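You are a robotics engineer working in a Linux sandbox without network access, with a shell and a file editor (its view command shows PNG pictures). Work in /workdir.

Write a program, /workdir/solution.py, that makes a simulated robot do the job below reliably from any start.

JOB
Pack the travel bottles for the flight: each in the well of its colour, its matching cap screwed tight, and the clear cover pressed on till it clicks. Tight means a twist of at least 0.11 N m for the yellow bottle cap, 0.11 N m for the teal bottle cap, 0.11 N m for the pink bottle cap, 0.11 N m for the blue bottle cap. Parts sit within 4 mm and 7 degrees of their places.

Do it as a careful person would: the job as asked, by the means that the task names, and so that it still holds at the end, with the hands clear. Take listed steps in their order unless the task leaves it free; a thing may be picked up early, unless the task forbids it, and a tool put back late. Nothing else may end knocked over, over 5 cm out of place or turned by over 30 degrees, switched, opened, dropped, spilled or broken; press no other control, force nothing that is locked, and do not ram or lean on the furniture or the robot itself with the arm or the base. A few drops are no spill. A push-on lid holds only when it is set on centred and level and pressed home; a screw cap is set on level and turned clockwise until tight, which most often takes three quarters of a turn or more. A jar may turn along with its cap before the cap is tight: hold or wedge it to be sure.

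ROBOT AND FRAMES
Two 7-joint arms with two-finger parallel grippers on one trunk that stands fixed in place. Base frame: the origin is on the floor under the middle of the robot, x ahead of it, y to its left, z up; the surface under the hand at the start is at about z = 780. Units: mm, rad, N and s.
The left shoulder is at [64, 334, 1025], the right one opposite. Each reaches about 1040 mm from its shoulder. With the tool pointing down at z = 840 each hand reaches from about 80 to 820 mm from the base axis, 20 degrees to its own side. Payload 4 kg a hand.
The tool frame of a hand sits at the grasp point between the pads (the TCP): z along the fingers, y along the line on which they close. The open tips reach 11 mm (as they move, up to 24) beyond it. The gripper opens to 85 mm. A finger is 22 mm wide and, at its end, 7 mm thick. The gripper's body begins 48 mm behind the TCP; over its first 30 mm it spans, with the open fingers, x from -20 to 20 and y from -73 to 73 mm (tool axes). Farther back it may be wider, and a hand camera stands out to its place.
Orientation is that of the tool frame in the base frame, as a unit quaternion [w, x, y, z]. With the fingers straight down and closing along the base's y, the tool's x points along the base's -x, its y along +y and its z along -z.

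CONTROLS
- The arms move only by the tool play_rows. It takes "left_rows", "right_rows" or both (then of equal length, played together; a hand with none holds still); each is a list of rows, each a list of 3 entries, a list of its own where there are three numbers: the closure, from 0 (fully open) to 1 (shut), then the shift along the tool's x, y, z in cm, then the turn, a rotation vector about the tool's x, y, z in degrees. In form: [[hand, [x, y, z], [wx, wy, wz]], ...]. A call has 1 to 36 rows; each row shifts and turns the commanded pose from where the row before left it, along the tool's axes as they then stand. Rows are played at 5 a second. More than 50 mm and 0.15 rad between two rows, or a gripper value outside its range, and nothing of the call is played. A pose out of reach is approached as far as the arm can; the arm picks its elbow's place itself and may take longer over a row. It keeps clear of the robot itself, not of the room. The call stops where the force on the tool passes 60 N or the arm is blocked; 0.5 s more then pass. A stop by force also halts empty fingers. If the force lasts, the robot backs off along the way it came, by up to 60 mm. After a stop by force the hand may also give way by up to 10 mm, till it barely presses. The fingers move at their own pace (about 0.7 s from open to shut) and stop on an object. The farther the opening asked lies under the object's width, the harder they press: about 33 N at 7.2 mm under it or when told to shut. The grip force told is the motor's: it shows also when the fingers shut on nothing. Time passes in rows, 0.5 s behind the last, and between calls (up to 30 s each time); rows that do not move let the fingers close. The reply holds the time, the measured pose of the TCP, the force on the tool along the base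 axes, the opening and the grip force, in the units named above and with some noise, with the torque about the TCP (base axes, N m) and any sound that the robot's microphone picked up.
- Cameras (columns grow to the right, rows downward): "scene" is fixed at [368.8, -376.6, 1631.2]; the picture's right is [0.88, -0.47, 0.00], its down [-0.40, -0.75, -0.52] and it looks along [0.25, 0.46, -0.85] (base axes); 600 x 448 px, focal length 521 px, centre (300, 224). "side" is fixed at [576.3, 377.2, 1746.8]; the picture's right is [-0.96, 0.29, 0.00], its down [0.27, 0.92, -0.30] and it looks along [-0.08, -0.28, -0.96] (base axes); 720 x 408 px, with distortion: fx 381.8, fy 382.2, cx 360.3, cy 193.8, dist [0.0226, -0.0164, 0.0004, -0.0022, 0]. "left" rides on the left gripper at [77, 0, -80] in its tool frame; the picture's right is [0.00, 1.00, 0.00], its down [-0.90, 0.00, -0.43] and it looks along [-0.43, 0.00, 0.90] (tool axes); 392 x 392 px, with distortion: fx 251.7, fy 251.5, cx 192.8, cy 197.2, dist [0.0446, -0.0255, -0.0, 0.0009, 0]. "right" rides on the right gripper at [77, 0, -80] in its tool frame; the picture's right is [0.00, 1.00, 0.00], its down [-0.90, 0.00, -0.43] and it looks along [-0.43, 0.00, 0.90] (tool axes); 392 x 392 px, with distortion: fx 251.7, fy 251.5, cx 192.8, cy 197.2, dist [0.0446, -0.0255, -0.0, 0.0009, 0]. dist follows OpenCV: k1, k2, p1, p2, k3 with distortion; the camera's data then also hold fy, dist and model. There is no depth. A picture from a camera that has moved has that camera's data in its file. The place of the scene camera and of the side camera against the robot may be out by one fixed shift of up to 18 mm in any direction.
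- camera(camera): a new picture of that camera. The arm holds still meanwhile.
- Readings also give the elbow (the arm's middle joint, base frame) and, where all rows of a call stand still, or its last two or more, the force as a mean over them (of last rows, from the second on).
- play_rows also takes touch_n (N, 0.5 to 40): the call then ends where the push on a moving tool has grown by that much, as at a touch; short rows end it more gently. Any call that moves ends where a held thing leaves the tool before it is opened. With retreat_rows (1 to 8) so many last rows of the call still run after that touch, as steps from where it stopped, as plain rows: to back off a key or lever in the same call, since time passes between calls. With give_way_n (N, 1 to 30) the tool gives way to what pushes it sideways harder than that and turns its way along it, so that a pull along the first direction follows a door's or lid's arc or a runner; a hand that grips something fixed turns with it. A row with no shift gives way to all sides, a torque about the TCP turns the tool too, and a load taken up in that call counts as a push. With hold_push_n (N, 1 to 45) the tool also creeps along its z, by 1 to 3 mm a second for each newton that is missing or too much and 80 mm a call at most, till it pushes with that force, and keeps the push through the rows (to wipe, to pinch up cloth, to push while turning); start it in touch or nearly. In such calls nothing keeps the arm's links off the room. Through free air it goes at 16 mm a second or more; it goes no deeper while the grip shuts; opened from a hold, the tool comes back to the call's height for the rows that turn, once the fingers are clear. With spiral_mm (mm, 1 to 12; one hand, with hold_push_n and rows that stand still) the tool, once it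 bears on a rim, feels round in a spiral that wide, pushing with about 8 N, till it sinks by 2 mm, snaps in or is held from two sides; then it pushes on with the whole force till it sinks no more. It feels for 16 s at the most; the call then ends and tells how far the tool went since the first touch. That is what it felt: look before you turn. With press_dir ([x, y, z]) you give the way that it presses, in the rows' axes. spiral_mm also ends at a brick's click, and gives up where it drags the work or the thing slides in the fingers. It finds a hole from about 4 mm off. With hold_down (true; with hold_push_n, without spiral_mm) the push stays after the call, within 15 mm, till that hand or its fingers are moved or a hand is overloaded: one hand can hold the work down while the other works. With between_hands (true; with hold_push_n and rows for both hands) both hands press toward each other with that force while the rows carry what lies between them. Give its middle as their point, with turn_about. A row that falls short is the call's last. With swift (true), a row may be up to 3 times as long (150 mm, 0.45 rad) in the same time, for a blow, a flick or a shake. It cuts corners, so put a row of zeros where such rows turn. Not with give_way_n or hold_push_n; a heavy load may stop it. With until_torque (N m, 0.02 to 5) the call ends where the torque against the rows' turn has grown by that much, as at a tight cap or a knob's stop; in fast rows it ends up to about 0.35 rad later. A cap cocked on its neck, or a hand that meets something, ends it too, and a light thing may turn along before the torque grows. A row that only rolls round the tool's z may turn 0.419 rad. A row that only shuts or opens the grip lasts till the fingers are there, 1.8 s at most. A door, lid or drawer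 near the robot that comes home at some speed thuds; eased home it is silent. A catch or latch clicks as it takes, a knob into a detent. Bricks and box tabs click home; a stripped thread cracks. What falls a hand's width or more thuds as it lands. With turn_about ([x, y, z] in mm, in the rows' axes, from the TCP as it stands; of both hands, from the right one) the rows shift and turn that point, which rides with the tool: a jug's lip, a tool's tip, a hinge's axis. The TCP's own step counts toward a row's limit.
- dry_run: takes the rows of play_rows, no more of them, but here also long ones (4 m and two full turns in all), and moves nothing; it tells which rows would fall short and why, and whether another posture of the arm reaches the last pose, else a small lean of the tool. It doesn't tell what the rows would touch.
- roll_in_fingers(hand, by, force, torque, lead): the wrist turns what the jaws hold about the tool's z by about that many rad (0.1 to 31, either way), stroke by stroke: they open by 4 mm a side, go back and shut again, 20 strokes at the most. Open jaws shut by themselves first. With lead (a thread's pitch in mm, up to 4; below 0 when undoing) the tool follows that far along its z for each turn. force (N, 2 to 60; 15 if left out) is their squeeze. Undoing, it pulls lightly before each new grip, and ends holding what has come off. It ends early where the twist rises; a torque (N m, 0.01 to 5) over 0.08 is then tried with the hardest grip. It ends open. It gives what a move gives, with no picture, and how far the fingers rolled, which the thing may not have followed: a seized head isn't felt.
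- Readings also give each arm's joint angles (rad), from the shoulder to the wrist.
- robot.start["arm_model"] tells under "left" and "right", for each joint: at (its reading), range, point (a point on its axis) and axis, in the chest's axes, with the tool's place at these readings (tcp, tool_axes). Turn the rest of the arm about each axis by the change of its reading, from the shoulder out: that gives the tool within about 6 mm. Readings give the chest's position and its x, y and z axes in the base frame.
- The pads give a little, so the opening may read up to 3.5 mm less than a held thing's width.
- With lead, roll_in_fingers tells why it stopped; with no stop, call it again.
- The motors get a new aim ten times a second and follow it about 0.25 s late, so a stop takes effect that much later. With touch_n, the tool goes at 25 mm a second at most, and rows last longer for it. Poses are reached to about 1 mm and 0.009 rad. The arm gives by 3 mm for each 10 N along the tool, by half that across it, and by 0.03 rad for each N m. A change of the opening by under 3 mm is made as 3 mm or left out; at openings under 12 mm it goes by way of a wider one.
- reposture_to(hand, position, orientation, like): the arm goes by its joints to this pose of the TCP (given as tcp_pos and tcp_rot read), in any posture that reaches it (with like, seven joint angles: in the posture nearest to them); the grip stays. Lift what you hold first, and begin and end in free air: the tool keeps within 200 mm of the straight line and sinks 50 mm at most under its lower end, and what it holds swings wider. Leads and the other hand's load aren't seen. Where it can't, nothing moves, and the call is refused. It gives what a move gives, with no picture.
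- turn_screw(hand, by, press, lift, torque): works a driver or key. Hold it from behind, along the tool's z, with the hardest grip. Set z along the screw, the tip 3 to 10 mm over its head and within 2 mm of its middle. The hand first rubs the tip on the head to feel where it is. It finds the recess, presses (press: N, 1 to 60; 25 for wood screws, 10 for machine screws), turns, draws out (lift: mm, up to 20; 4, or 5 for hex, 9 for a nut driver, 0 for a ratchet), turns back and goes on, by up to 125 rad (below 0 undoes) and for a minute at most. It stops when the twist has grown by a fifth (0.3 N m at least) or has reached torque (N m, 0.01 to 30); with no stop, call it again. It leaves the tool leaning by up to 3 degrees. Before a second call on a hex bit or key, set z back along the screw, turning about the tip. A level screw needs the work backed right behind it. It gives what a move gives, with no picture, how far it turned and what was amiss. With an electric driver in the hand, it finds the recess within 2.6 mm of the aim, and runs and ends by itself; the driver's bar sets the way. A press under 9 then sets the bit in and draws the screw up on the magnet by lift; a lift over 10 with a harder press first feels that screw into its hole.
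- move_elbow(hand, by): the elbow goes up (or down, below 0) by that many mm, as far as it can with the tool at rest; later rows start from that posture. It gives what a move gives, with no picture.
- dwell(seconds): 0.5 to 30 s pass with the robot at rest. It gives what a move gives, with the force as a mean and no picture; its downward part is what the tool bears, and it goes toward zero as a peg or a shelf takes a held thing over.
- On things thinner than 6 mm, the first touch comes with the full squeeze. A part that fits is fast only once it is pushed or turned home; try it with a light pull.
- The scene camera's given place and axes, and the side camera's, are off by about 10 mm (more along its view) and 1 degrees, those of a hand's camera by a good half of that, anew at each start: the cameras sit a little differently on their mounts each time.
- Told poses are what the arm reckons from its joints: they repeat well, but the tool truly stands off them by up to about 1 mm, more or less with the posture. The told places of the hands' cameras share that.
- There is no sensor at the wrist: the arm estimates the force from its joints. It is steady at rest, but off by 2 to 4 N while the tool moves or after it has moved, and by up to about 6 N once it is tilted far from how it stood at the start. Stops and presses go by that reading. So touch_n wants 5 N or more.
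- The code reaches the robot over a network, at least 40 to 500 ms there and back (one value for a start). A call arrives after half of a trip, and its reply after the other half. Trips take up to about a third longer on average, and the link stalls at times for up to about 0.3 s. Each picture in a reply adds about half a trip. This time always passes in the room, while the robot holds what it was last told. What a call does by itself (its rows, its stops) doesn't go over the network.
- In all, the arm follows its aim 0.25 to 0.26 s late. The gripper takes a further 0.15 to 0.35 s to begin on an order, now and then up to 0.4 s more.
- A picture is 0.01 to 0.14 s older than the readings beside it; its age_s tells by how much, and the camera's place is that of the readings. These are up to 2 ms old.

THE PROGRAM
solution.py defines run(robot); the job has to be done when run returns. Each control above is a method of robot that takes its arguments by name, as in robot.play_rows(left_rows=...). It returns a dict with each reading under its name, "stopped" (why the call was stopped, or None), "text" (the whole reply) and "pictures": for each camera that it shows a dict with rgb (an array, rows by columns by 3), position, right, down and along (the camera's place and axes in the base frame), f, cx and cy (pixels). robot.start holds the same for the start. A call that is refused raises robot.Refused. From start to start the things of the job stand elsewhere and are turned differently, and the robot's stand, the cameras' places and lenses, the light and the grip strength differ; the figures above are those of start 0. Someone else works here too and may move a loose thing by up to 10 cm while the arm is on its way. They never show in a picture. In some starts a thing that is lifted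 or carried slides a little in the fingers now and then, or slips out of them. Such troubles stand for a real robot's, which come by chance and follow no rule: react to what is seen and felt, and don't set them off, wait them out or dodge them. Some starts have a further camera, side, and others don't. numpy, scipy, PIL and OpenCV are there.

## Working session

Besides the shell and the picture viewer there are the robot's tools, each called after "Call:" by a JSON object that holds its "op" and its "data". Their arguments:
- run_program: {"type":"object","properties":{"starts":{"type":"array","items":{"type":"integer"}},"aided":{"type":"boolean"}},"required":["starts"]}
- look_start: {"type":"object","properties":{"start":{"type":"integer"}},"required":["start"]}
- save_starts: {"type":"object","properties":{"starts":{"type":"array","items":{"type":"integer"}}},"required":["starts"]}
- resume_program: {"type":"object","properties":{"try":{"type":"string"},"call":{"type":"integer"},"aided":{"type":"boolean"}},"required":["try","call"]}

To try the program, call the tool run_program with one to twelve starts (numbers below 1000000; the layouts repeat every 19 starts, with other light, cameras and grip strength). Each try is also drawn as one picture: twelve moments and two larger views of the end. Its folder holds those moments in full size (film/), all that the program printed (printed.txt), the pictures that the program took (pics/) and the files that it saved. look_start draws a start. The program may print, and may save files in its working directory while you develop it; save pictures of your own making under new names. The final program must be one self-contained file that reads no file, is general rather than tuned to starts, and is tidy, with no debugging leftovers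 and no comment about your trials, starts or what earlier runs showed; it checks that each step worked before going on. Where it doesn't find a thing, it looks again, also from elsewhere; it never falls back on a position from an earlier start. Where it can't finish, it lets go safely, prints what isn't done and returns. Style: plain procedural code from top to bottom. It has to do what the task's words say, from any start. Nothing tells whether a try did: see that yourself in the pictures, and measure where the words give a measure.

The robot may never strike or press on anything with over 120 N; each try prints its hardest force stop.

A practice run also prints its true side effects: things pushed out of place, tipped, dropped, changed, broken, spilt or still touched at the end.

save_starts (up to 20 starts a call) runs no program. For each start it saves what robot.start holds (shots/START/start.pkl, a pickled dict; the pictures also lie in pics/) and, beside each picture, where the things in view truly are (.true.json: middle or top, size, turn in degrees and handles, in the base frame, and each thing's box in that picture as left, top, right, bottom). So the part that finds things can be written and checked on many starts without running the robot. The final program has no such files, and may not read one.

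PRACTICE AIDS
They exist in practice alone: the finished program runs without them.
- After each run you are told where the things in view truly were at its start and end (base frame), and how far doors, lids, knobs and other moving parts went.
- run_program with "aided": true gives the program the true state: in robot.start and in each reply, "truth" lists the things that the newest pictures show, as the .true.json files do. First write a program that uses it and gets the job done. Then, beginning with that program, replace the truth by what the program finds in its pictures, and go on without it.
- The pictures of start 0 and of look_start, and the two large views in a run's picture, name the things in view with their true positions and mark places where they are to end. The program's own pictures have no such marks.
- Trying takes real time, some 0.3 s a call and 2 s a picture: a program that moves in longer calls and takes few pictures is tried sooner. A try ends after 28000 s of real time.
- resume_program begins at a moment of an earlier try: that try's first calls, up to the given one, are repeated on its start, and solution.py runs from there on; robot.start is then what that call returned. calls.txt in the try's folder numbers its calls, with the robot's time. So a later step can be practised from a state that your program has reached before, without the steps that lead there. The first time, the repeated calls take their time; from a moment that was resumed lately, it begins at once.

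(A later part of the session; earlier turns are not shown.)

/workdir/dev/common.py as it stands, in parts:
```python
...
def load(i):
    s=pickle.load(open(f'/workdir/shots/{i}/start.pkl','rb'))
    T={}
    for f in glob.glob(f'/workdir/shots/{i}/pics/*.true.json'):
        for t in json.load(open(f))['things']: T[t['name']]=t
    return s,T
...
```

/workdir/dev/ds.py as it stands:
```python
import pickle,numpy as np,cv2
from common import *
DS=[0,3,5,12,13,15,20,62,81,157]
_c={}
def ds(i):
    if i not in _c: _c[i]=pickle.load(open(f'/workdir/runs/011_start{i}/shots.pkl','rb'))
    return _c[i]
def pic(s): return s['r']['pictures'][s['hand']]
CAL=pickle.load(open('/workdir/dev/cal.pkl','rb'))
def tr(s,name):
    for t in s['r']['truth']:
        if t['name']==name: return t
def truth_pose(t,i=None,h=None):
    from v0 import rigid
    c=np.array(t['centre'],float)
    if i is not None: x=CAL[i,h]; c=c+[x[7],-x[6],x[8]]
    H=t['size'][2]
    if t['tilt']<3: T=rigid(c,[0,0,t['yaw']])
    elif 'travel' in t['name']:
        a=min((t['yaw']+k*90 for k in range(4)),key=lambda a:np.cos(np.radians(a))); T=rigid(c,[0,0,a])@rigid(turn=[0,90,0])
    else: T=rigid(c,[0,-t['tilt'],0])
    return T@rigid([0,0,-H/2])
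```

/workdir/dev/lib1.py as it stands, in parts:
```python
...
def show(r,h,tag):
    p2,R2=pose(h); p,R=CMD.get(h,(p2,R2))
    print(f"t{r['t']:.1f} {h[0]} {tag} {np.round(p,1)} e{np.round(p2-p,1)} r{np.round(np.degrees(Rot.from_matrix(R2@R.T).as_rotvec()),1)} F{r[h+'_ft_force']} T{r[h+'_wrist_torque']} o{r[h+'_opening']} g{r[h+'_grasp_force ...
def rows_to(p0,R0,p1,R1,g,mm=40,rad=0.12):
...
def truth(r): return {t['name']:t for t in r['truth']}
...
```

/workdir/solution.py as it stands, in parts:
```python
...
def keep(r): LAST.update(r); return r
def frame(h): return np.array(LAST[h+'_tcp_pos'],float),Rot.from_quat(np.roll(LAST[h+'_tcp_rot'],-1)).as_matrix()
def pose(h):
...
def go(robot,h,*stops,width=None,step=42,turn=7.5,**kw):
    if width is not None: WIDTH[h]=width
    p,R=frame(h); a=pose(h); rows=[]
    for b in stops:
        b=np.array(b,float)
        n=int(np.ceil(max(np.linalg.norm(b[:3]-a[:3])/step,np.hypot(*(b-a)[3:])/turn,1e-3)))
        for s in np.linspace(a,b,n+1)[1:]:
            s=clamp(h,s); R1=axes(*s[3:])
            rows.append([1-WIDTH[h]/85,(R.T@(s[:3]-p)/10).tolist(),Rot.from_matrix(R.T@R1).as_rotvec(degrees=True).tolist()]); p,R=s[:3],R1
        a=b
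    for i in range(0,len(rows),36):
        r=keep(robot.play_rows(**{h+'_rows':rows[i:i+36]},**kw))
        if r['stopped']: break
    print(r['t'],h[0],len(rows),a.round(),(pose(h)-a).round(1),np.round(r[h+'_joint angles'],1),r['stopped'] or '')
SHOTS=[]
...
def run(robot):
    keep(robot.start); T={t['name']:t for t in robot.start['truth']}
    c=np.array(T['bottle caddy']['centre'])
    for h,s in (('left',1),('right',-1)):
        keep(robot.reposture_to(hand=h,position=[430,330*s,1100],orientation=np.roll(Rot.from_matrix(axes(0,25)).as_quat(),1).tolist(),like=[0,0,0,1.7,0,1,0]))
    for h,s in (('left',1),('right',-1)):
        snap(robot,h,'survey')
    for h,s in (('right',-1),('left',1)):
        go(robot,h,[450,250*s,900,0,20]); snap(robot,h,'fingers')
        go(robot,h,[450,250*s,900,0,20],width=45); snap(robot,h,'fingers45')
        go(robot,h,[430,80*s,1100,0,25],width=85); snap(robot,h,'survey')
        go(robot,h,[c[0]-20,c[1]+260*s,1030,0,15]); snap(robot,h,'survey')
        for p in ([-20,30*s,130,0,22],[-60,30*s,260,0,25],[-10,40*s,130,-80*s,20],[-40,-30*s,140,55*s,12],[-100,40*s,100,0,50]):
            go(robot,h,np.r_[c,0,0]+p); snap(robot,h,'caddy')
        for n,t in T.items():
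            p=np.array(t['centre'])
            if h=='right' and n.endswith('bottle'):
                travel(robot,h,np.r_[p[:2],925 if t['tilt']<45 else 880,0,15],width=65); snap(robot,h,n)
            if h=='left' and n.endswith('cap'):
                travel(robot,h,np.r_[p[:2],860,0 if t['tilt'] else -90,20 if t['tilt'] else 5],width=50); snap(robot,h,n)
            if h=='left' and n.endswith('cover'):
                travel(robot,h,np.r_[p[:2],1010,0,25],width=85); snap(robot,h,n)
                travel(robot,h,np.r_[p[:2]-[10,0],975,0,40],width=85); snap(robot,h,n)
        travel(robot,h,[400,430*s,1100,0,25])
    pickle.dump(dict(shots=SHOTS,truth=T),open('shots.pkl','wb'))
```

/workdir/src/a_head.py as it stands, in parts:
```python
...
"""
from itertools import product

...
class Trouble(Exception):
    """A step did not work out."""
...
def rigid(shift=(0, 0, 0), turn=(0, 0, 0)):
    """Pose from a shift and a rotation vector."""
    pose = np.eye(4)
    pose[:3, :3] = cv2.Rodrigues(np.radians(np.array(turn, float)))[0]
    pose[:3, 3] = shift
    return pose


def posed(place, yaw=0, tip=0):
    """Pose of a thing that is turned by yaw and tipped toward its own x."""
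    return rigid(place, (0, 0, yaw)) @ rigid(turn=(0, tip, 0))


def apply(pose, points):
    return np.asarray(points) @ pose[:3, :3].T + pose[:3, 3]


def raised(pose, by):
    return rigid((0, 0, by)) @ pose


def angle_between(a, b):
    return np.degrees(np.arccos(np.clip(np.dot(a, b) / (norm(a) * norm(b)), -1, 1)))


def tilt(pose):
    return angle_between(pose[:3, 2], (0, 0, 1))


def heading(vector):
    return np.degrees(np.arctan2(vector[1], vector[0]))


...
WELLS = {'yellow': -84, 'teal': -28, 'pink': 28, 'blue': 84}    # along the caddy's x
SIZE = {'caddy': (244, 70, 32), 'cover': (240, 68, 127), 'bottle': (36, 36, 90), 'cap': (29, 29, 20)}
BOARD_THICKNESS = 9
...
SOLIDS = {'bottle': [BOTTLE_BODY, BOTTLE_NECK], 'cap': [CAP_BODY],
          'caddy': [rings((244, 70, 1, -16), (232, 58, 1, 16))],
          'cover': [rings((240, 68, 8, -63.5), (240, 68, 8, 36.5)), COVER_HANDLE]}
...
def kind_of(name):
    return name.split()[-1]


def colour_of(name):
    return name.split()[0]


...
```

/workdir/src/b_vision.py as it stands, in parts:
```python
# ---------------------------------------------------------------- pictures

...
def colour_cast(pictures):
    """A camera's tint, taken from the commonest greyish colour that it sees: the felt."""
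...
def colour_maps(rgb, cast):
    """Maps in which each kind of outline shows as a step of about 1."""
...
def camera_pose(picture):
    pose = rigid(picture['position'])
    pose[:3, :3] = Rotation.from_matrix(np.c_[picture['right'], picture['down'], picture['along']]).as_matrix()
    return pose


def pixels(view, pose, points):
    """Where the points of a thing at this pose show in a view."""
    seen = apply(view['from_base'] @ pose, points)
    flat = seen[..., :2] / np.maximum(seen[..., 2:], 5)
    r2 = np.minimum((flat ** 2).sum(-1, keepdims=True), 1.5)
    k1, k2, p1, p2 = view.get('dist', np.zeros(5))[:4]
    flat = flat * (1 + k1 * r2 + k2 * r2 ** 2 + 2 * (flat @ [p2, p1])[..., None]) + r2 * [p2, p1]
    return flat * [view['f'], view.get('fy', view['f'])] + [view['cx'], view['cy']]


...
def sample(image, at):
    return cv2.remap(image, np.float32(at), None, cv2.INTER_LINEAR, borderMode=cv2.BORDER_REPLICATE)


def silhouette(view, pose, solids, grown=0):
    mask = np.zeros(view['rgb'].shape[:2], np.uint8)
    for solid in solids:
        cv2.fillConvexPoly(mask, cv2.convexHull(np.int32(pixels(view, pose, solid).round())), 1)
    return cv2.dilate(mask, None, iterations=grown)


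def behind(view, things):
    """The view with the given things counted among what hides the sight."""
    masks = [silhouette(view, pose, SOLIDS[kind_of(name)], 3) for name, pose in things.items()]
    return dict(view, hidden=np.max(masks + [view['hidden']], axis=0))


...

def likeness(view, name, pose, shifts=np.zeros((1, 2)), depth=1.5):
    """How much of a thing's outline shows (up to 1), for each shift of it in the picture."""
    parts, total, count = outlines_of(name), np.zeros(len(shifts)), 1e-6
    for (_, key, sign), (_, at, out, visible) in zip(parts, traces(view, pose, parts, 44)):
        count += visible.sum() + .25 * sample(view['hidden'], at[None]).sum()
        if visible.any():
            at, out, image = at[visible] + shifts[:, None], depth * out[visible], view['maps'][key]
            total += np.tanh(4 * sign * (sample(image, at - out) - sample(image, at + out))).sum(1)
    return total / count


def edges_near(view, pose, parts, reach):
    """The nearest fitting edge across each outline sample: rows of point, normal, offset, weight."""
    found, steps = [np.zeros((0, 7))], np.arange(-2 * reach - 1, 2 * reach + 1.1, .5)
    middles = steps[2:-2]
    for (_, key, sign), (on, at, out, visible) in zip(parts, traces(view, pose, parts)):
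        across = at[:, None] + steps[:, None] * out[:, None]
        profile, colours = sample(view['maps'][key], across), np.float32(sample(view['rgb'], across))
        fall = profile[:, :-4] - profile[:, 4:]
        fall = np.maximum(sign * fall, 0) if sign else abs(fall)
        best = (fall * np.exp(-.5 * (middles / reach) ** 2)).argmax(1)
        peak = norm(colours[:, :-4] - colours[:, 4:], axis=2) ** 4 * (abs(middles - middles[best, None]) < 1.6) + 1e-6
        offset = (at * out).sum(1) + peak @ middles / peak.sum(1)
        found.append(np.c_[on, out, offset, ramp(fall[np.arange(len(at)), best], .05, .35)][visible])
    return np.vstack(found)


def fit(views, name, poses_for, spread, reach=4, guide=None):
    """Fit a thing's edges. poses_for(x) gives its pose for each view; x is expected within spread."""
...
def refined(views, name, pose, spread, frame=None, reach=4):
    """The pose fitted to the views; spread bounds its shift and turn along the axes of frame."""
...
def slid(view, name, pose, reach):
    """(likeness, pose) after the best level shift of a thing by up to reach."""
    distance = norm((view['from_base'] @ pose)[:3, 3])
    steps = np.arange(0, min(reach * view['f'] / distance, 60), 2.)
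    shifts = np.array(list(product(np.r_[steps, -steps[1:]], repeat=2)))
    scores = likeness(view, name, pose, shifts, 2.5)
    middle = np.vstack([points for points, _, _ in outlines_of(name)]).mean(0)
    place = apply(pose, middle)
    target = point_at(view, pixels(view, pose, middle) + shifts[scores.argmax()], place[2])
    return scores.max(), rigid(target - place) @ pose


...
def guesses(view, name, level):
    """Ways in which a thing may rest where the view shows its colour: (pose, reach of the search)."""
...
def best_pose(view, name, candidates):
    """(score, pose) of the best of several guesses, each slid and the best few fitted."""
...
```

```bash
cd /workdir/src && sed -i 's/shifts=np.zeros((1, 2)), depth=1.5):/shifts=np.zeros((1, 2))):/; s/depth \* out\[visible\]/2.5 * out[visible]/; s/likeness(view, name, pose, shifts, 2.5)/likeness(view, name, pose, shifts)/; s/middles\[best, None\]) < 1.6)/middles[best, None]) < 2.1)/' b_vision.py && cat > c_motion.py <<'E'
# ---------------------------------------------------------------- the arms

SIDES = {'left': 1, 'right': -1}
UPPER_ARM, FOREARM, WRIST_TO_TCP = 421, 314, 309.5
REACH = np.array([265, 722])            # of the wrist from the shoulder
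HAND_CAMERA = np.array([77, 0, -80])    # in the tool frame
POINTING_DOWN = rigid(turn=(180, 0, 0))
FULLY_OPEN = 85


def tool_pose(place, yaw=0, lean=0):
    """Tool pointing down, its camera toward yaw, its tip leaning that way by lean."""
    return posed(place, yaw, -lean) @ POINTING_DOWN


def order(job, control, **arguments):
    """Call one of the robot's controls and keep its readings."""
    try:
        reply = getattr(job.robot, control)(**arguments)
    except job.robot.Refused as refusal:
        raise Trouble(f'{control} was refused: {refusal}')
    job.readings.update(reply)
    return reply


def tool(job):
    pose = rigid(job.readings[job.hand + '_tcp_pos'])
    pose[:3, :3] = Rotation.from_quat(np.roll(job.readings[job.hand + '_tcp_rot'], -1)).as_matrix()
    return pose


def shoulder(job, hand):
    return np.add(job.readings['chest position'], (60, 330 * SIDES[hand], 0))


def nearest_hand(job, place):
    return min(SIDES, key=lambda hand: norm(shoulder(job, hand) - place) - 60 * (hand == job.hand))


def wrist(job, hand, pose):
    """The wrist as seen from the shoulder."""
    return apply(pose, (0, 0, -WRIST_TO_TCP)) - shoulder(job, hand)


def in_reach(job, hand, pose):
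    return REACH[0] < norm(wrist(job, hand, pose)) < REACH[1]


def leaned_into_reach(job, pose):
    """The pose, with the tool leaned about its TCP as little as its reach takes."""
    away = pose[:3, 3] - shoulder(job, job.hand)
    cosines = (away @ away + WRIST_TO_TCP ** 2 - REACH ** 2) / (2 * norm(away) * WRIST_TO_TCP)
    angle = angle_between(pose[:3, 2], away)
    excess = angle - np.clip(angle, *np.degrees(np.arccos(cosines.clip(-1, 1))))
    axis = np.cross(pose[:3, 2], away) @ pose[:3, :3]
    return pose @ rigid(turn=excess * axis / norm(axis))


def coordinates(job, hand, pose):
    """Place and yaw, pitch and roll of a tool pose, the yaw on the wrist's side of its end stop."""
    yaw, pitch, roll = Rotation.from_matrix((pose @ POINTING_DOWN)[:3, :3]).as_euler('ZYX', degrees=True)
    ahead = heading(wrist(job, hand, pose))
    return np.r_[pose[:3, 3], ahead + (yaw - ahead + 180) % 360 - 180, pitch, roll]


def way(job, start, end, step=42, turn=7.5):
    """Reachable tool poses from start on to end, each at most a row from the one before."""
    first, last = coordinates(job, job.hand, start), coordinates(job, job.hand, end)
    fewest = int(max(norm((last - first)[:3]) / step, norm((last - first)[3:]) / turn)) + 1
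    for count in range(fewest, 4 * fewest + 4):
        poses = [leaned_into_reach(job, posed(at[:3], at[3], at[4]) @ rigid(turn=(180 + at[5], 0, 0)))
                 for at in np.linspace(first, last, count + 1)[1:]]
        if all(norm(row(a, b, 0)[2]) < turn + .5 for a, b in zip([start] + poses, poses)):
            break
    return poses


def row(start, end, width):
    change = inv(start) @ end
    return [1 - width / FULLY_OPEN, (change[:3, 3] / 10).tolist(),
            Rotation.from_matrix(change[:3, :3]).as_rotvec(degrees=True).tolist()]


def move(job, *stops, width=None, rest=0, step=42, **watch):
    """Take the working hand through these poses. A stop that was not watched for is trouble."""
    job.width[job.hand] = width or job.width[job.hand]
    poses = [tool(job)]
    for start, end in zip(poses + list(stops), stops):
        poses += way(job, start, end, step)
    poses += poses[-1:] * rest
    rows = [row(a, b, job.width[job.hand]) for a, b in zip(poses, poses[1:])]
    for first in range(0, len(rows), 36):
        reply = order(job, 'play_rows', **{job.hand + '_rows': rows[first:first + 36]}, **watch)
        if reply['stopped'] and not (watch and 'asked' in reply['stopped']):
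            raise Trouble(reply['stopped'])
        if reply['stopped']:
            break
    return reply


def hand_balls(width):
    """The gripper with its camera and wrist as balls in the tool frame: rows of x, y, z, radius."""
    finger = [(x, width / 2 + 5, z, 7) for x in (-5, 5) for z in (12, 0, -12)]
    finger += [(0, width / 2 + 8, -30, 14), (0, width / 8 + 41, -62, 22)]
    body = [(0, 0, -95, 42), (0, 0, -140, 45), (0, 0, -190, 50), (0, 0, -250, 55), (80, 0, -92, 30), (55, 0, -115, 25)]
    return np.vstack([finger, np.multiply(finger, (1, -1, 1, 1)), body])


def clearance(job, pose, balls, apart_from):
    """The least gap between balls that ride on a pose and the known things."""
    centres, gaps = apply(pose, balls[:, :3]), [np.inf]
    for name, at in job.things.items():
        if name != apart_from:
            local = (centres - at[:3, 3]) @ at[:3, :3]
            gaps += [(norm(local - local.clip(solid.min(0), solid.max(0)), axis=1) - balls[:, 3]).min()
                     for solid in SOLIDS[kind_of(name)]]
    return min(gaps)


def travel(job, goal, width=None):
    """Go up, across and down to a pose; with a load, no higher than it takes to clear everything."""
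    start, balls = tool(job), hand_balls(width or job.width[job.hand])
    lowest = max(start[2, 3], goal[2, 3], job.level + (0 if job.load else 160))
    if job.load:
        box = list(product(*[np.linspace(-size / 2, size / 2, size // 25 + 2) for size in SIZE[kind_of(job.load)]]))
        balls = np.vstack([balls, np.c_[apply(job.grip, box), np.zeros(len(box))]])
    for height in np.arange(lowest, max(lowest, job.level + 280) + 1, 10):
        over = [raised(pose, height - pose[2, 3]) for pose in (start, goal)]
        if all(clearance(job, pose, balls, job.load) > 14 for pose in way(job, *over, step=20)):
            break
    move(job, *over, goal, width=width, rest=1)


def parking(job, hand):
    return tool_pose(shoulder(job, hand) + (350, 90 * SIDES[hand], 75), 0, 20)


def reposture(job, pose):
    """Go to a pose by the joints, into the posture with the elbow up and the wrist in mid range."""
    order(job, 'reposture_to', hand=job.hand, position=pose[:3, 3].tolist(), like=[0, 0, 0, 1.7, 0, 1, 0],
          orientation=np.roll(Rotation.from_matrix(pose[:3, :3]).as_quat(), 1).tolist())


def use(job, hand):
    """Make this the working hand; the other one waits at its side."""
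    twisted = job.readings[job.hand + '_joint angles'][5] < 0 or abs(job.readings[job.hand + '_joint angles'][4]) > 2
    if hand != job.hand or twisted:
        travel(job, parking(job, job.hand), FULLY_OPEN)
    if twisted:
        reposture(job, parking(job, job.hand))
    job.hand = hand


# ---------------------------------------------------------------- looking

SEEN = .5   # the score from which a thing counts as found


def look(job):
    """A view from the working hand: its picture, maps and camera, and what its fingers hide."""
    picture = order(job, 'camera', camera=job.hand)['pictures'][job.hand]
    if job.hand not in job.cast:
        job.cast[job.hand] = colour_cast([picture, job.robot.start['pictures'].get(job.hand, picture)])
    view = mounted(job, dict(picture, hand=job.hand, maps=colour_maps(picture['rgb'], job.cast[job.hand])))
    half, back = job.readings[job.hand + '_opening'] / 2, 9 if job.load else -11
    fingers = [np.array(list(product((back, front), (side * half, side * (half + thick)), along)))
               for side in (-1, 1)
               for front, thick, along in ((11, 12, (-18, 21 - half ** 2 / 180)), (14, 40, (-50, -16)))]
    border = np.pad(np.zeros(np.subtract(picture['rgb'].shape[:2], 6), np.uint8), 3, constant_values=1)
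    return dict(view, hidden=silhouette(view, tool(job), fingers, 3) | border)


def mounted(job, view):
    return dict(view, from_base=inv(camera_pose(view) @ job.mount[view['hand']]))


def look_at(job, point, distance, yaw=0, lean=17):
    """Look at a point, which shows just clear of the fingers; the default lean looks straight down."""
    travel(job, tool_pose(point, yaw, lean) @ rigid(-HAND_CAMERA - distance * np.array([-.29, 0, .957])), FULLY_OPEN)
    return look(job)


def locate(job, view, name, candidates):
    """Note where the view shows a thing, if it does."""
    score, pose = best_pose(view, name, candidates)
    if score > SEEN:
        job.things[name] = pose
    return score > SEEN


def survey(job):
    """Look over the whole table."""
    job.overview = []
    for hand in sorted(SIDES, key=lambda hand: hand != job.hand):
        use(job, hand)
        for x, y in (680, 70), (470, 70), (470, 340), (680, 320):
            job.overview.append(look_at(job, (x + job.aside, (y + job.aside) * SIDES[hand], job.level), 410))
    job.aside = 60 - job.aside


def search_overview(job, name):
    """Note where the last survey shows a thing best, if it does."""
    views = [mounted(job, view) for view in job.overview]
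    score, pose = max((best_pose(view, name, guesses(view, name, job.level)) for view in views),
                      key=lambda result: result[0])
    if score > SEEN:
        job.things[name] = pose
    return score > SEEN


def calibrate(job, hand):
    """Find how the hand's camera sits on its mount, from views of the caddy from several sides."""
    use(job, hand)
    views, sightings, side = [], [], SIDES[hand]
    for distance, yaw, lean in (330, 0, 17), (250, -75 * side, 15), (250, 50 * side, 5), (270, 0, 45), (240, 0, 5):
        views.append(look_at(job, job.things['caddy'][:3, 3], distance, yaw, lean))
        rough = slid(views[-1], 'caddy', job.things['caddy'], 45)[1]
        sightings.append(refined(views[-1:], 'caddy', rough, (20, 20, 20, 1, 1, 5), reach=6)[1])

    def mount(x):
        return job.mount[hand] @ rigid(x[:3], x[3:6])

    def caddy(x):
        return job.things['caddy'] @ posed(x[6:9], x[9])

    def apparent(x):
        return [inv(view['from_base']) @ inv(camera_pose(view) @ mount(x)) @ caddy(x) for view in views]

    x, _ = fit(views, 'caddy', apparent, (10, 10, 15, 1, 1, 1, 30, 30, 30, 5), guide=sightings)
    if min(likeness(view, 'caddy', pose)[0] for view, pose in zip(views, apparent(x))) < .65:
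        find(job, 'caddy')
        raise Trouble(f'the views of the {hand} camera disagree')
    job.mount[hand], job.things['caddy'] = mount(x), caddy(x)
    job.level = job.things['caddy'][2, 3] - SIZE['caddy'][2] / 2
    return True


def home(job, name):
    """Where a thing belongs; a cap as it lies on the neck before it is turned."""
    rise = {'bottle': 37, 'cap': 81.5, 'cover': 55.5}[kind_of(name)]
    return job.things['caddy'] @ rigid((WELLS.get(colour_of(name), 0), 0, rise))


def is_home(job, name):
    off = inv(home(job, name)) @ job.things[name]
    return norm(off[:2, 3]) < 4.5 and -9 < off[2, 3] < 4 and tilt(off) < 7


def sighted(job, name, place):
    """The view down on a place, if it shows the thing."""
    use(job, nearest_hand(job, place))
    view = look_at(job, (place[0], place[1], job.level), 340 if name == 'cover' else 275)
    seats = [colour + ' bottle' for colour in WELLS] if kind_of(name) == 'bottle' else [name] * (name != 'caddy')
    candidates = [(job.things[name], 15)] + [(home(job, seat), 6) for seat in seats]
    return view if locate(job, view, name, candidates + guesses(view, name, job.level)) else None


def find(job, name):
    """Get a fresh pose of a thing: from over its last place, else from around, else by a survey."""
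    last = job.things[name][:3, 3]
    view = sighted(job, name, last)
    if not view or norm(job.things[name][:2, 3] - last[:2]) > 30:
        around = (-100, 0, 0), (0, 120, 0), (0, -120, 0), (70, 0, 0)
        if not view and not any(sighted(job, name, last + aside) for aside in around):
            survey(job)
            search_overview(job, name)
        view = sighted(job, name, job.things[name][:3, 3])
    if not view:
        raise Trouble(f'the {name} is not to be seen')
    if kind_of(name) == 'cap':
        measure_tilt(job, name, view)


def measure_tilt(job, name, view):
    """One view leaves a cap's tilt in doubt: fit it to a second one from the side as well."""
    place = job.things[name][:3, 3]
    travel(job, rigid((-20, 110 * SIDES[job.hand], 0)) @ tool(job))
    views = [view, look(job)]
    fits = [refined(views, name, posed(place, *way), (20, 20, 10, 12, 12, 12), reach=5)
            for way in [(0, 0)] + list(product(range(0, 360, 90), [25])) + list(product(range(0, 180, 30), [90]))]
    job.things[name] = max(fits, key=lambda result: result[0])[1]


E
cat > d_task.py <<'E'
# ---------------------------------------------------------------- taking and putting

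GRIP_WIDTH = {'bottle': 36, 'cap': 29, 'cover': 60}
SPINS = {'bottle': range(0, 360, 90), 'cap': range(0, 360, 15), 'cover': (90, 270)}
FITTING_LEANS = {'bottle': (0, 10, 20, 30), 'cap': (0, 10, 20), 'cover': (20, 30, 37, 44, 52)}
SHIFTING_LEANS = (0, 15, -15, 30, -30, 45, -45, 90, -90, 135, -135)
STRAIGHT_RUN = {'bottle': 40, 'cap': 30, 'cover': 110}  # over a goal, to be reached without leaning


def grasp(kind, spin, lean):
    """The tool's pose in the frame of the thing that it grips."""
    height, depth = {'bottle': (14, 10), 'cap': (4 if abs(lean) < 90 else 0, 14), 'cover': (54, 9)}[kind]
    return tool_pose((0, 0, height), spin, lean) @ rigid((0, 0, -depth - 3 * (abs(lean) in (45, 135))))


def effort(job, hand, pose, name, gap):
    """How awkward a tool pose is, the fingers this much wider than the thing; infinite if barred."""
    if abs(pose[2, 1]) > .5 or pose[2, 2] > -.55:
        return np.inf
    if not all(in_reach(job, hand, raised(pose, up)) for up in (0, STRAIGHT_RUN[kind_of(name)])):
        return np.inf
    arm = wrist(job, hand, pose)
    droop = np.degrees(np.arccos((FOREARM ** 2 + arm @ arm - UPPER_ARM ** 2) / (2 * FOREARM * norm(arm))))
    forearm = posed((0, 0, 0), heading(arm), angle_between(arm, (0, 0, 1)) + droop)
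    bend = angle_between(forearm[:3, 2], pose[:3, 2])
    twist = abs(coordinates(job, hand, pose)[3] - heading(arm))
    balls = hand_balls(GRIP_WIDTH[kind_of(name)] + gap)
    room = min(clearance(job, pose, balls, name), (apply(pose, balls[:, :3])[:, 2] - balls[:, 3])[balls[:, 3] > 10].min() - job.level)
    if twist > 135 or not 12 < bend < 108 or room < -3:
        return np.inf
    return twist / 10 + 3 * max(0, 15 - room) + max(0, 30 - bend) / 2 + max(0, norm(arm) - 690) / 4 + 30 * abs(pose[2, 1])


def plan(job, name, goals, leans):
    """The easiest (hand, grasp to take it by, goal, grasp as it is at the goal), or None."""
    kind, options = kind_of(name), []
    for hand, lean in product(SIDES, leans):
        grasps = [grasp(kind, spin, lean) for spin in SPINS[kind]]
        taking = [effort(job, hand, job.things[name] @ one, name, 20) for one in grasps]
        for goal in goals if min(taking) < np.inf else []:
            putting = [effort(job, hand, goal @ one, name, 9) for one in grasps]
            cost = min(taking) + min(putting) + abs(lean) / 4 + norm((goal - job.things[name])[:3, 3]) / 30
            options.append((cost, hand, grasps[np.argmin(taking)], goal, grasps[np.argmin(putting)]))
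    best = min(options, key=lambda option: option[0], default=[np.inf])
    return best[1:] if best[0] < np.inf else None


def free_spots(job, name):
    """Plain, empty places that both hands reach, those nearest to the thing's home first."""
    patch = np.array([(x, y, 0) for x, y in product(range(-40, 41, 4), repeat=2) if np.hypot(x, y) <= 40])
    room = max(SIZE[kind_of(name)]) / 2 + 35
    found = []
    for x, y in product(range(440, 601, 20), range(-180, 181, 30)):
        if clearance(job, rigid((x, y, job.level + 10)), np.zeros((1, 4)), name) > room:
            for view in (mounted(job, view) for view in job.overview):
                at = pixels(view, rigid((x, y, job.level)), patch)[None]
                if not sample(view['hidden'], at).any() and norm(sample(view['maps']['tint'], at)[0].std(0)) < .06:
                    found.append((x, y))
                    break
    return sorted(found, key=lambda spot: norm(home(job, name)[:2, 3] - spot))


def plan_shift(job, name):
    """A plan that leaves a thing upright on a free spot, or else lying so that it can be stood up."""
    width, _, height = SIZE[kind_of(name)]
    places = free_spots(job, name)
    places = places[:3] + places[3::max(1, len(places) // 5)]
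    along = heading(job.things['caddy'][:3, 0])
    upright = [posed((*at, job.level + height / 2), along + turn) for at in places for turn in (0, 30, -30)]
    lying = [posed((*at, job.level + width / 2), along + turn, 90) for at in places for turn in (0, 180)]
    return plan(job, name, upright, SHIFTING_LEANS) or plan(job, name, lying, SHIFTING_LEANS)


def holds(job, kind):
    return abs(job.readings[job.hand + '_opening'] + 1 - GRIP_WIDTH[kind]) < 4


def take(job, name, hand, taking, putting):
    """Grip a thing, after a last look at it from just above, and lift it a little."""
    kind = kind_of(name)
    use(job, hand)
    travel(job, job.things[name] @ taking @ rigid((0, 0, -65)), GRIP_WIDTH[kind] + 22)
    view = look(job)
    rough = slid(view, name, job.things[name], 8)[1]
    pose = refined([view], name, rough, (10, 10, 2, .5, .5, .5 if kind == 'cap' else 4))[1]
    if likeness(view, name, pose)[0] < .4:
        raise Trouble(f'the {name} is no longer where it was')
    job.things[name] = pose
    if move(job, pose @ taking @ rigid((0, 0, -50)), pose @ taking, touch_n=10)['stopped']:
        raise Trouble(f'the hand met something on its way down to the {name}')
    move(job, width=GRIP_WIDTH[kind] - 14, rest=2)
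    if not holds(job, kind):
        raise Trouble(f'the fingers did not get the {name}')
    job.load, job.grip = name, inv(putting)
    move(job, raised(tool(job), 25), step=12)


def carry(job, goal, back, up):
    """Bring the load over a goal, short of it by back; see how it sits in the fingers by then."""
    name, pose = job.load, goal @ inv(job.grip)
    travel(job, rigid(back * np.cross(pose[:3, 1], (0, 0, 1)) + (0, 0, up)) @ pose)
    if not holds(job, kind_of(name)):
        raise Trouble(f'the {name} slipped out of the fingers')
    view = look(job)
    measure_grip(job, view)
    return behind(view, {name: tool(job) @ job.grip})


def measure_grip(job, view):
    """Fit the load's pose in the tool frame: between the pads it can slide and swing."""
    pads, fits = tool(job) @ rigid((0, 0, 10)), []
    for swing, slide in (0, 0), (-12, 0), (12, 0), (0, 7), (-28, 0), (28, 0):
        guess = pads @ rigid((0, 0, slide), (0, swing, 0)) @ inv(pads) @ tool(job) @ job.grip
        guess = max((pads @ rigid((x, 0, 0)) @ inv(pads) @ guess for x in (0, -2, 2, -4, 4, -6, 6, -9, 9)),
                    key=lambda pose: likeness(view, job.load, pose)[0])
        agreement, pose = refined([view], job.load, guess, (4, 1, 4, .5, 6, .5), pads, 6)
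        fits.append((agreement + .04 * (swing == slide == 0), pose))
    pose = max(fits, key=lambda result: result[0])[1]
    if likeness(view, job.load, pose)[0] < .35:
        raise Trouble(f'the {job.load} does not show in the fingers as it should')
    job.grip = inv(tool(job)) @ pose


def lower(job, goal, beyond=4):
    """Lower the load straight down on a goal till it touches; how far above the goal that is."""
    pose = goal @ inv(job.grip)
    if not in_reach(job, job.hand, pose):
        raise Trouble(f'the {job.load} cannot be brought there as it is held')
    move(job, raised(pose, tool(job)[2, 3] - pose[2, 3]), rest=1)
    touched = move(job, raised(pose, -beyond - 6), touch_n=6)['stopped']
    job.things[job.load] = tool(job) @ job.grip
    return tool(job)[2, 3] - pose[2, 3] if touched else -np.inf


def release(job, kind):
    """Open the fingers a little and draw them back."""
    job.load = None
    move(job, width=GRIP_WIDTH[kind] + 9, rest=2)
    move(job, tool(job) @ rigid((0, 0, -55)), step=20, rest=1)


def set_down(job, goal):
    """Stand the load on a free spot, be that on the board or on the table beside it."""
    carry(job, goal, 0, 25)
    if lower(job, goal, BOARD_THICKNESS + 4) > 8:
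        raise Trouble(f'something is under the {job.load}')
    release(job, kind_of(job.load))


def fetch(job, name):
    """Take a thing so that it can be put home. If it first has to be shifted, do only that."""
    direct = plan(job, name, [home(job, name)], FITTING_LEANS[kind_of(name)])
    chosen = direct or plan_shift(job, name)
    if not chosen:
        raise Trouble(f'no hand can take the {name} as it lies')
    hand, taking, goal, putting = chosen
    take(job, name, hand, taking, putting)
    if not direct:
        set_down(job, goal)
    return bool(direct)


def get_clear(job):
    """After trouble: put down what the hand still holds, and draw it back."""
    name = job.load
    if name:
        job.things[name] = tool(job) @ job.grip
    if name and holds(job, kind_of(name)):
        move(job, raised(tool(job), 20), step=10)
        rest = job.level + SIZE[kind_of(name)][2] / 2
        goals = [posed((*at, rest), heading(job.things[name][:3, 0])) for at in free_spots(job, name)]
        goals = [goal for goal in goals if effort(job, job.hand, goal @ inv(job.grip), name, 9) < np.inf]
        if goals:
            travel(job, raised(goals[0], 30) @ inv(job.grip))
        move(job, raised(tool(job), job.level - tool(job)[2, 3]), touch_n=6)
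        job.things[name] = tool(job) @ job.grip
    job.load = None
    move(job, width=min(max(job.width[job.hand], job.readings[job.hand + '_opening'] + 10), FULLY_OPEN), rest=2)
    move(job, tool(job) @ rigid((0, 0, -55)), step=20)


# ---------------------------------------------------------------- the steps of the job

THREAD_PITCH = 3
TIGHT = .3          # N m to stop at: well over the 0.11 asked for and over the reading's noise
STROKE = 120


def packed(job):
    """The things that are in the caddy, with their poses."""
    return {name: job.things[name] for name in job.inside}


def track_caddy(job, view):
    """Refit the caddy to a view; what is in it goes along."""
    before = job.things['caddy']
    if not locate(job, behind(view, packed(job)), 'caddy', [(before, 12)]):
        job.lost = True
        raise Trouble('the caddy is no longer where it was')
    for name in job.inside:
        job.things[name] = job.things['caddy'] @ inv(before) @ job.things[name]


def seat_bottle(job, name):
    """Stand a bottle in its well."""
    find(job, name)
    if not is_home(job, name):
        if not fetch(job, name):
            return False
        track_caddy(job, carry(job, home(job, name), 15, 105 if job.inside else 45))
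        if abs(lower(job, home(job, name))) > 6:
            raise Trouble(f'the {name} did not go down into its well')
        release(job, 'bottle')
        view = look(job)
        track_caddy(job, behind(view, {name: job.things[name]}))
        if not (locate(job, view, name, [(home(job, name), 6)]) and is_home(job, name)):
            raise Trouble(f'the {name} does not stand in its well')
    job.inside.append(name)
    return True


def neck_of(job, view, name):
    """Where the view shows that a cap has to go: on the mouth of its bottle."""
    bottle = home(job, colour_of(name) + ' bottle')
    _, found = refined([view], 'mouth', slid(view, 'mouth', bottle, 5)[1], (3, 3, .01, .01, .01, .01), reach=2)
    if likeness(view, 'mouth', found)[0] < .3:
        raise Trouble(f'the neck for the {name} does not show')
    return found @ inv(bottle) @ home(job, name)


def seat_cap(job, name):
    """Lay a cap level on the neck of its bottle."""
    find(job, name)
    if not is_home(job, name):
        if not fetch(job, name):
            return False
        view = carry(job, home(job, name), 25, 32)
        track_caddy(job, view)
        if abs(lower(job, neck_of(job, view, name))) > 4.5:
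            raise Trouble(f'the {name} did not go down over the neck')
        release(job, 'cap')
    return True


def screw_cap(job, name):
    """Turn a cap clockwise, stroke by stroke, till the torque has stopped the wrist twice running."""
    centre = job.things[name][:3, 3]
    use(job, min(SIDES, key=lambda hand: norm(shoulder(job, hand) - centre)))
    first = heading(centre - shoulder(job, job.hand)) + STROKE / 2
    lean = next((lean for lean in range(0, 31, 3)
                 if in_reach(job, job.hand, rigid(centre + (0, 0, 8)) @ grasp('cap', first, lean))), 30)
    travel(job, rigid(centre + (0, 0, 45)) @ grasp('cap', 0, lean), GRIP_WIDTH['cap'] + 14)
    view = look(job)
    track_caddy(job, behind(view, {name: job.things[name]}))
    if not (locate(job, view, name, [(job.things[name], 6)]) and is_home(job, name)):
        raise Trouble(f'the {name} does not lie level on its bottle')
    centre, turned, stops = job.things[name][:3, 3].copy(), 0, 0
    move(job, rigid(centre + (0, 0, 25)) @ grasp('cap', first, lean))
    while stops < 2:
        if turned > 3 * 360:
            raise Trouble(f'the {name} turns without getting tight')
        move(job, rigid(centre) @ grasp('cap', first, lean))
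        move(job, width=GRIP_WIDTH['cap'] - 14, rest=2)
        if not holds(job, 'cap'):
            raise Trouble(f'the fingers did not get the {name}')
        left, stops = STROKE, 0
        while left > 10 and stops < 2:
            start, pivot = tool(job), rigid(centre)
            arc = [pivot @ posed((0, 0, -min(8, 2 * k) - THREAD_PITCH * angle / 360), -angle) @ inv(pivot) @ start
                   for k, angle in enumerate(np.linspace(0, left, int(left / 4) + 2)[1:], 1)]
            stopped = move(job, *arc, raised(arc[-1], 8), until_torque=TIGHT)['stopped']
            gone = heading(start[:3, 0]) - heading(tool(job)[:3, 0])
            left, turned = left - gone, turned + gone
            stops = (stops + 1 if gone < 12 else 1) if stopped else 0
            centre[2] = max(centre[2] - THREAD_PITCH * gone / 360, home(job, name)[2, 3] - 6)
        move(job, width=GRIP_WIDTH['cap'] + 9, rest=2)
    release(job, 'cap')
    seen = locate(job, look(job), name, [(rigid(centre), 6)])
    if not (seen and is_home(job, name) and job.things[name][2, 3] < home(job, name)[2, 3] - 3):
        raise Trouble(f'the {name} is not down on its bottle')
    job.inside.append(name)
    return True


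def close_bottle(job, name):
    return seat_cap(job, name) and screw_cap(job, name)


def press_cover(job, name):
    """Set the cover on the caddy and press, harder each time, till it clicks."""
    find(job, name)
    if not fetch(job, name):
        return False
    track_caddy(job, carry(job, home(job, name), 140, 110))
    if abs(lower(job, home(job, name))) > 6:
        raise Trouble('the cover did not go down over the rim of the caddy')
    for force in 25, 40:
        if move(job, raised(tool(job), -55), step=2, touch_n=force).get('heard'):
            break
    else:
        raise Trouble('the cover did not click')
    release(job, 'cover')
    job.inside.append(name)
    return True


def persist(job, step, subject):
    """Repeat a step till it is done, getting clear after each trouble."""
    last = Trouble(f'the {subject} could not be brought within reach')
    for _ in range(10):
        try:
            if step(job, subject):
                return
        except Trouble as trouble:
            last = trouble
            get_clear(job)
    raise last


def run(robot):
    job = SimpleNamespace(robot=robot, readings=dict(robot.start), hand=None, load=None, grip=None,
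                          width=dict.fromkeys(SIDES, FULLY_OPEN), mount=dict.fromkeys(SIDES, np.eye(4)), cast={},
                          level=780 + BOARD_THICKNESS, overview=[], aside=0, things={}, inside=[])
    bottles, caps = [colour + ' bottle' for colour in WELLS], [colour + ' cap' for colour in WELLS]
    try:
        for job.hand in SIDES:
            reposture(job, parking(job, job.hand))
        survey(job)
        search_overview(job, 'caddy')
        for hand in SIDES:
            persist(job, calibrate, hand)
        for name in bottles + caps + ['cover']:
            search_overview(job, name)
        for name in bottles:
            persist(job, seat_bottle, name)
        for name in caps:
            persist(job, close_bottle, name)
        persist(job, press_cover, 'cover')
    except Trouble as trouble:
        print(f'Stopped: {trouble}. Not done:', ', '.join(name for name in bottles + caps + ['cover'] if name not in job.inside))
    travel(job, parking(job, job.hand), FULLY_OPEN)
E
sed -i 's/^from itertools import product/from itertools import product\nfrom types import SimpleNamespace/' a_head.py
cat > z_debug.py <<'E'


# ================= development wrapper (not part of the final program)
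import pickle, time, traceback, functools
np.set_printoptions(precision=1, suppress=True, linewidth=200)
DBG = SimpleNamespace(calls=0, log=None, truth={}, shots=[], job=None, troubles=[], depth=0)
def say(*a):
    j = DBG.job
    print(f"{DBG.calls:3d} {j.readings['t'] if j else 0:6.1f}", *a, file=DBG.log, flush=True)
def _short(n): w = n.split(); return w[-1] if w[-1] in ('caddy', 'cover') else w[0] + ' ' + w[-1]
def terr(name, pose):
    t = DBG.truth.get(name); s = f"{pose[:3, 3]} tilt {tilt(pose):.1f} yaw {heading(pose[:3, 0]):.1f}"
    return s + (f" ERR {pose[:3, 3] - t['centre']} T{t['tilt']} y{t['yaw']}" if t else '')
def wrap(fn):
    def deco(w):
        globals()[fn] = functools.partial(w, globals()[fn]); return w
    return deco
@wrap('order')
def _(f, job, control, **kw):
    DBG.job = job; r = f(job, control, **kw); DBG.calls += 1; h = job.hand
    for t in r.get('truth') or []:
        if 'centre' in t and control == 'camera': DBG.truth[_short(t['name'])] = t
    if control != 'camera':
        x = {k: v for k, v in kw.items() if not k.endswith('_rows') and control == 'play_rows'}
        odd = [f'{k}={v}' for k, v in r.items() if 'reach' in k or k == 'heard' or 'short' in k]
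        say('   .', h[0], len(kw.get(h + '_rows', [])), x or '', coordinates(job, h, tool(job)), 'w', r[h + '_opening'], 'F', np.array(r[h + '_ft_force']), 'Mz', r[h + '_wrist_torque'][2], 'q', np.array(r[h + '_joint angles'])[[2, 4, 5, 6]], (r['stopped'] or '')[:24], *odd)
    return r
@wrap('look')
def _(f, job):
    v = f(job)
    DBG.shots.append(dict(call=DBG.calls, view={k: x for k, x in v.items() if k != 'maps'}, cast=job.cast[job.hand], tool=tool(job), load=job.load, grip=job.grip, things=dict(job.things), inside=list(job.inside), truth=dict(DBG.truth), level=job.level, by=[s.name for s in traceback.extract_stack()[-9:-1] if s.name != '_']))
    say('   picture', len(DBG.shots) - 1); return v
@wrap('best_pose')
def _(f, view, name, c):
    s, p = f(view, name, c)
    if p is not None and s > .3 or len(c) < 3 and len(c): say('  see', name, f'{s:.2f}', terr(name, p) if p is not None else '')
    return s, p
@wrap('measure_tilt')
def _(f, job, name, *a): f(job, name, *a); say('  tilt', name, terr(name, job.things[name]))
@wrap('measure_grip')
def _(f, job, view):
    g = job.grip; f(job, view); d = job.grip @ inv(g); p = tool(job) @ job.grip
    say('  grip', job.load, 'shift', (job.grip - g)[:3, 3], 'turn', Rotation.from_matrix(d[:3, :3]).as_rotvec(degrees=True), f'{likeness(view, job.load, p)[0]:.2f}', terr(job.load, p))
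@wrap('neck_of')
def _(f, job, view, name):
    p = f(job, view, name); say('  neck', (p - home(job, name))[:3, 3], f"{likeness(view, 'mouth', raised(p, -44.5))[0]:.2f}", terr(colour_of(name) + ' bottle', raised(p, -44.5))); return p
@wrap('lower')
def _(f, job, *a, **k): r = f(job, *a, **k); say('  lowered', job.load, f'{r:.1f}'); return r
@wrap('plan')
def _(f, job, name, goals, leans, *a):
    t = time.process_time(); r = f(job, name, goals, leans, *a)
    say('  plan', name, len(goals), f'{time.process_time() - t:.1f}s', r and (r[0], coordinates(job, r[0], job.things[name] @ r[1]), coordinates(job, r[0], r[2] @ r[3]))); return r
@wrap('calibrate')
def _(f, job, hand): r = f(job, hand); say('  mount', hand, job.mount[hand][:3, 3], Rotation.from_matrix(job.mount[hand][:3, :3]).as_rotvec(degrees=True), terr('caddy', job.things['caddy'])); return r
@wrap('persist')
def _(f, job, step, subject):
    def logged(job, subject):
        say('STEP', subject)
        pickle.dump({k: ([{a: b for a, b in o.items() if a != 'maps'} for o in v] if k == 'overview' else v) for k, v in vars(job).items() if k != 'robot'}, open(f'state{DBG.calls}.pkl', 'wb'))
        if len(DBG.troubles) >= MAX_TROUBLES: raise KeyboardInterrupt
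        return step(job, subject)
    return f(job, logged, subject)
def _init(self, text): Exception.__init__(self, text); self.text = text
def _note(self, text):
    Exception.__init__(self, text)
    if 'within reach' not in text: say('TROUBLE', text); DBG.troubles.append(f'{DBG.calls}:{text[:60]}')
Trouble.__init__ = _note
MAX_TROUBLES = 4
@wrap('run')
def _(f, robot):
    DBG.log = open('log.txt', 'w')
    try: (globals().get('test') or f)(robot)
    except BaseException: say(traceback.format_exc()); print(traceback.format_exc()[-300:])
    pickle.dump(DBG.shots, open('shots.pkl', 'wb'))
    print('inside', len(DBG.job.inside), 'calls', DBG.calls, 'pics', len(DBG.shots), 'cpu', round(time.process_time()), DBG.troubles)
_run = run
def run(robot): _run(robot)
def restore(robot, path):
    job = SimpleNamespace(robot=robot, **pickle.load(open(path, 'rb'))); job.readings.update(robot.start)
    job.overview = [dict(v, maps=colour_maps(v['rgb'], job.cast[v['hand']])) for v in job.overview]
    DBG.job = job; DBG.calls = int(path.split('state')[-1][:-4]); return job
E
cat > build.sh <<'E'
#!/bin/sh
cd /workdir/src
if [ "$1" = final ]; then cat a_head.py b_vision.py c_motion.py d_task.py > ../solution.py
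else cat a_head.py b_vision.py c_motion.py d_task.py z_debug.py "$@" > ../solution.py; fi
python -m py_compile ../solution.py && wc -l ../solution.py
E
chmod +x build.sh; ./build.sh
cd ../dev; cat > p1.py <<'E'
import sys; sys.path.insert(0,'/workdir')
from ds import *
for f in ('a_head','b_vision','c_motion','d_task'): exec(open(f'/workdir/src/{f}.py').read())
import time
np.set_printoptions(precision=0,suppress=True,linewidth=220)
def short(n): w=n.split(); return w[-1] if w[-1] in('caddy','cover') else w[0]+' '+w[-1]
def free_spots(job,name):
    room=max(SIZE[kind_of(name)])/2+35; e=job.things['caddy'][0,3]-135
    f=[(x,y) for x,y in product(range(440,601,20),range(-180,181,30)) if abs(x-e)>42 and clearance(job,rigid((x,y,799)),np.zeros((1,4)),name)>room]
    return sorted(f,key=lambda s:norm(home(job,name)[:2,3]-s))
def c(job,h,p): x=coordinates(job,h,p); return '%d,%d y%d l%d'%(x[0],x[1],round(x[3]),round(-x[4]))+(' r%d'%x[5] if abs(x[5])>2 else '')
for i in map(int,sys.argv[1:]):
    s,T=load(i); job=SimpleNamespace(readings=s,hand='left',level=789,load=None,inside=[],things={short(n):truth_pose(t)@rigid((0,0,t['size'][2]/2)) for n,t in T.items() if 'yaw' in t and n.split()[-1] in SIZE})
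    o=[]; t0=time.time()
    for n in [k+' bottle' for k in WELLS]+[k+' cap' for k in WELLS]+['cover']:
        if n not in job.things: continue
        for k in range(4):
            d=plan(job,n,[home(job,n)],FITTING_LEANS[kind_of(n)]); p=d or plan_shift(job,n)
            if not p: o.append(n+' NONE'); break
            if not d or k or n=='cover' or tilt(job.things[n])>5: o.append(f"{n[0]}{kind_of(n)[:3]} {p[0][0].upper()} {c(job,p[0],job.things[n]@p[1])}>{c(job,p[0],p[2]@p[3])}"+('*' if d else ''))
            job.things[n]=p[2]
            if d: break
    print(i,round(time.time()-t0),' | '.join(o))
E
python p1.py 0 1 3 5 6 12 13 18
```

```text
1054 ../solution.py
0 0 ccov L 665,324 y1 l20>571,42 y1 l20*
1 0 bbot R 424,-450 y18 l0>440,-44 y90 l0 | bbot R 440,-53 y90 l45>440,-20 y90 l-45 | bbot R 440,-30 y0 l0>645,-244 y90 l0* | ycap R 491,77 y0 l27>645,-76 y0 l0* | bcap R 490,-124 y0 l36>642,-244 y0 l10* | ccov L 740,120 y0 l30>640,-160 y0 l30*
3 0 pbot L 470,-371 y-20 l45>492,-184 y-150 l-45 | pbot R 500,-180 y30 l0>695,-138 y90 l0* | ycap R 540,141 y0 l36>692,-26 y0 l10* | bcap R 540,211 y0 l22>695,-194 y0 l0* | ccov L 790,170 y0 l30>690,-110 y0 l30*
5 1 ybot R 422,-456 y9 l0>440,-14 y90 l0 | ybot R 440,-23 y90 l45>440,9 y90 l-45 | ybot R 440,0 y0 l0>645,-76 y0 l0* | tbot R 425,-389 y19 l0>440,-14 y90 l0 | tbot R 440,-23 y90 l45>440,9 y90 l-45 | tbot R 440,0 y0 l0>645,-132 y90 l0* | ycap R 488,-112 y0 l34>642,-76 y0 l10* | tcap R 492,211 y0 l29>645,-132 y0 l0* | pcap R 490,97 y0 l23>645,-188 y0 l0* | ccov L 740,120 y0 l30>640,-160 y0 l30*
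6 0 ycap R 538,62 y0 l33>692,-76 y0 l10* | ccov L 789,120 y0 l37>689,-160 y0 l37*
12 0 tbot L 465,-292 y-9 l45>447,-115 y30 l-45 | tbot L 439,-118 y-60 l10>695,19 y-90 l10* | tcap L 536,372 y0 l43>690,18 y0 l20* | pcap R 538,-8 y0 l33>692,-38 y0 l10* | ccov L 791,270 y0 l20>691,-9 y0 l20*
13 0 teal bottle NONE | pink bottle NONE | ccov L 695,227 y0 l20>595,-53 y0 l20*
18 0 pbot R 467,-433 y29 l45>447,-175 y30 l-45 | pbot R 440,-180 y30 l0>695,-138 y90 l0* | ycap R 539,36 y0 l34>692,-26 y0 l10* | ccov L 790,170 y0 l30>690,-110 y0 l30*
```

```bash
cd /workdir/src && cat > ed.py <<'E'
def sub(f,*pairs):
    s=open('/workdir/src/'+f).read()
    for a,b in zip(pairs[::2],pairs[1::2]):
        assert s.count(a)==1,(s.count(a),a); s=s.replace(a,b)
    open('/workdir/src/'+f,'w').write(s)
def func(f,name,new):
    import re
    s=open('/workdir/src/'+f).read(); a=s.index('\ndef '+name+'(')+1; m=re.search(r'\n\n\n',s[a:]); b=a+m.start() if m else len(s.rstrip())
    open('/workdir/src/'+f,'w').write(s[:a]+new.strip('\n')+s[b:] if new.strip() else s[:a]+s[b+3:])
E
python - <<'E'
from ed import *
sub('d_task.py',"range(440, 601, 20), range(-180, 181, 30)","range(380, 601, 20), range(-180, 181, 30)",
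"    if abs(pose[2, 1]) > .5 or pose[2, 2] > -.55:","    across = -SIDES[hand] * pose[1, 3]\n    if abs(pose[2, 1]) > .5 or pose[2, 2] > -.55 or across > 290:",
"    return twist / 10 + 3 * max(0, 15 - room) + max(0, 30 - bend) / 2 + max(0, norm(arm) - 690) / 4 + 30 * abs(pose[2, 1])",
"    excesses = 3 * (15 - room), (30 - bend) / 2, (norm(arm) - 690) / 4, (across - 120) / 10\n    return twist / 10 + 30 * abs(pose[2, 1]) + np.maximum(excesses, 0).sum()")
sub('c_motion.py',"(350, 90 * SIDES[hand], 75), 0, 20)","(340, 150 * SIDES[hand], 75), 0, 15)")
E
./build.sh; cd ../dev; sed -i 's/range(440,601/range(380,601/' p1.py; python p1.py 13 7 9 10
```

```text
1056 ../solution.py
13 1 tbot R 369,-38 y4 l45>407,-115 y30 l-45 | tbot R 400,-120 y30 l0>599,-25 y90 l0* | pbot R 377,-325 y3 l0>380,-134 y90 l0 | pbot R 380,-143 y90 l45>387,-115 y30 l-45 | pbot R 380,-120 y30 l0>599,-81 y90 l0* | ccov L 695,227 y0 l20>595,-53 y0 l20*
7 0 bbot R 426,-389 y22 l0>420,-194 y90 l0 | bbot R 420,-203 y90 l45>427,-175 y30 l-45 | bbot R 420,-180 y30 l0>645,-194 y90 l0* | ycap R 492,-65 y0 l25>645,-26 y0 l0* | tcap R 491,121 y0 l22>645,-82 y0 l0* | pcap R 490,250 y0 l22>645,-138 y0 l0* | ccov L 741,170 y0 l20>641,-110 y0 l20*
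9 0 ycap L 538,199 y0 l45>690,24 y0 l20* | ccov L 791,220 y0 l20>691,-60 y0 l20*
10 0 tcap R 542,75 y0 l20>698,-125 y0 l0* | pcap R 543,-10 y0 l23>698,-181 y0 l0* | ccov L 793,127 y0 l37>692,-153 y0 l37*
```

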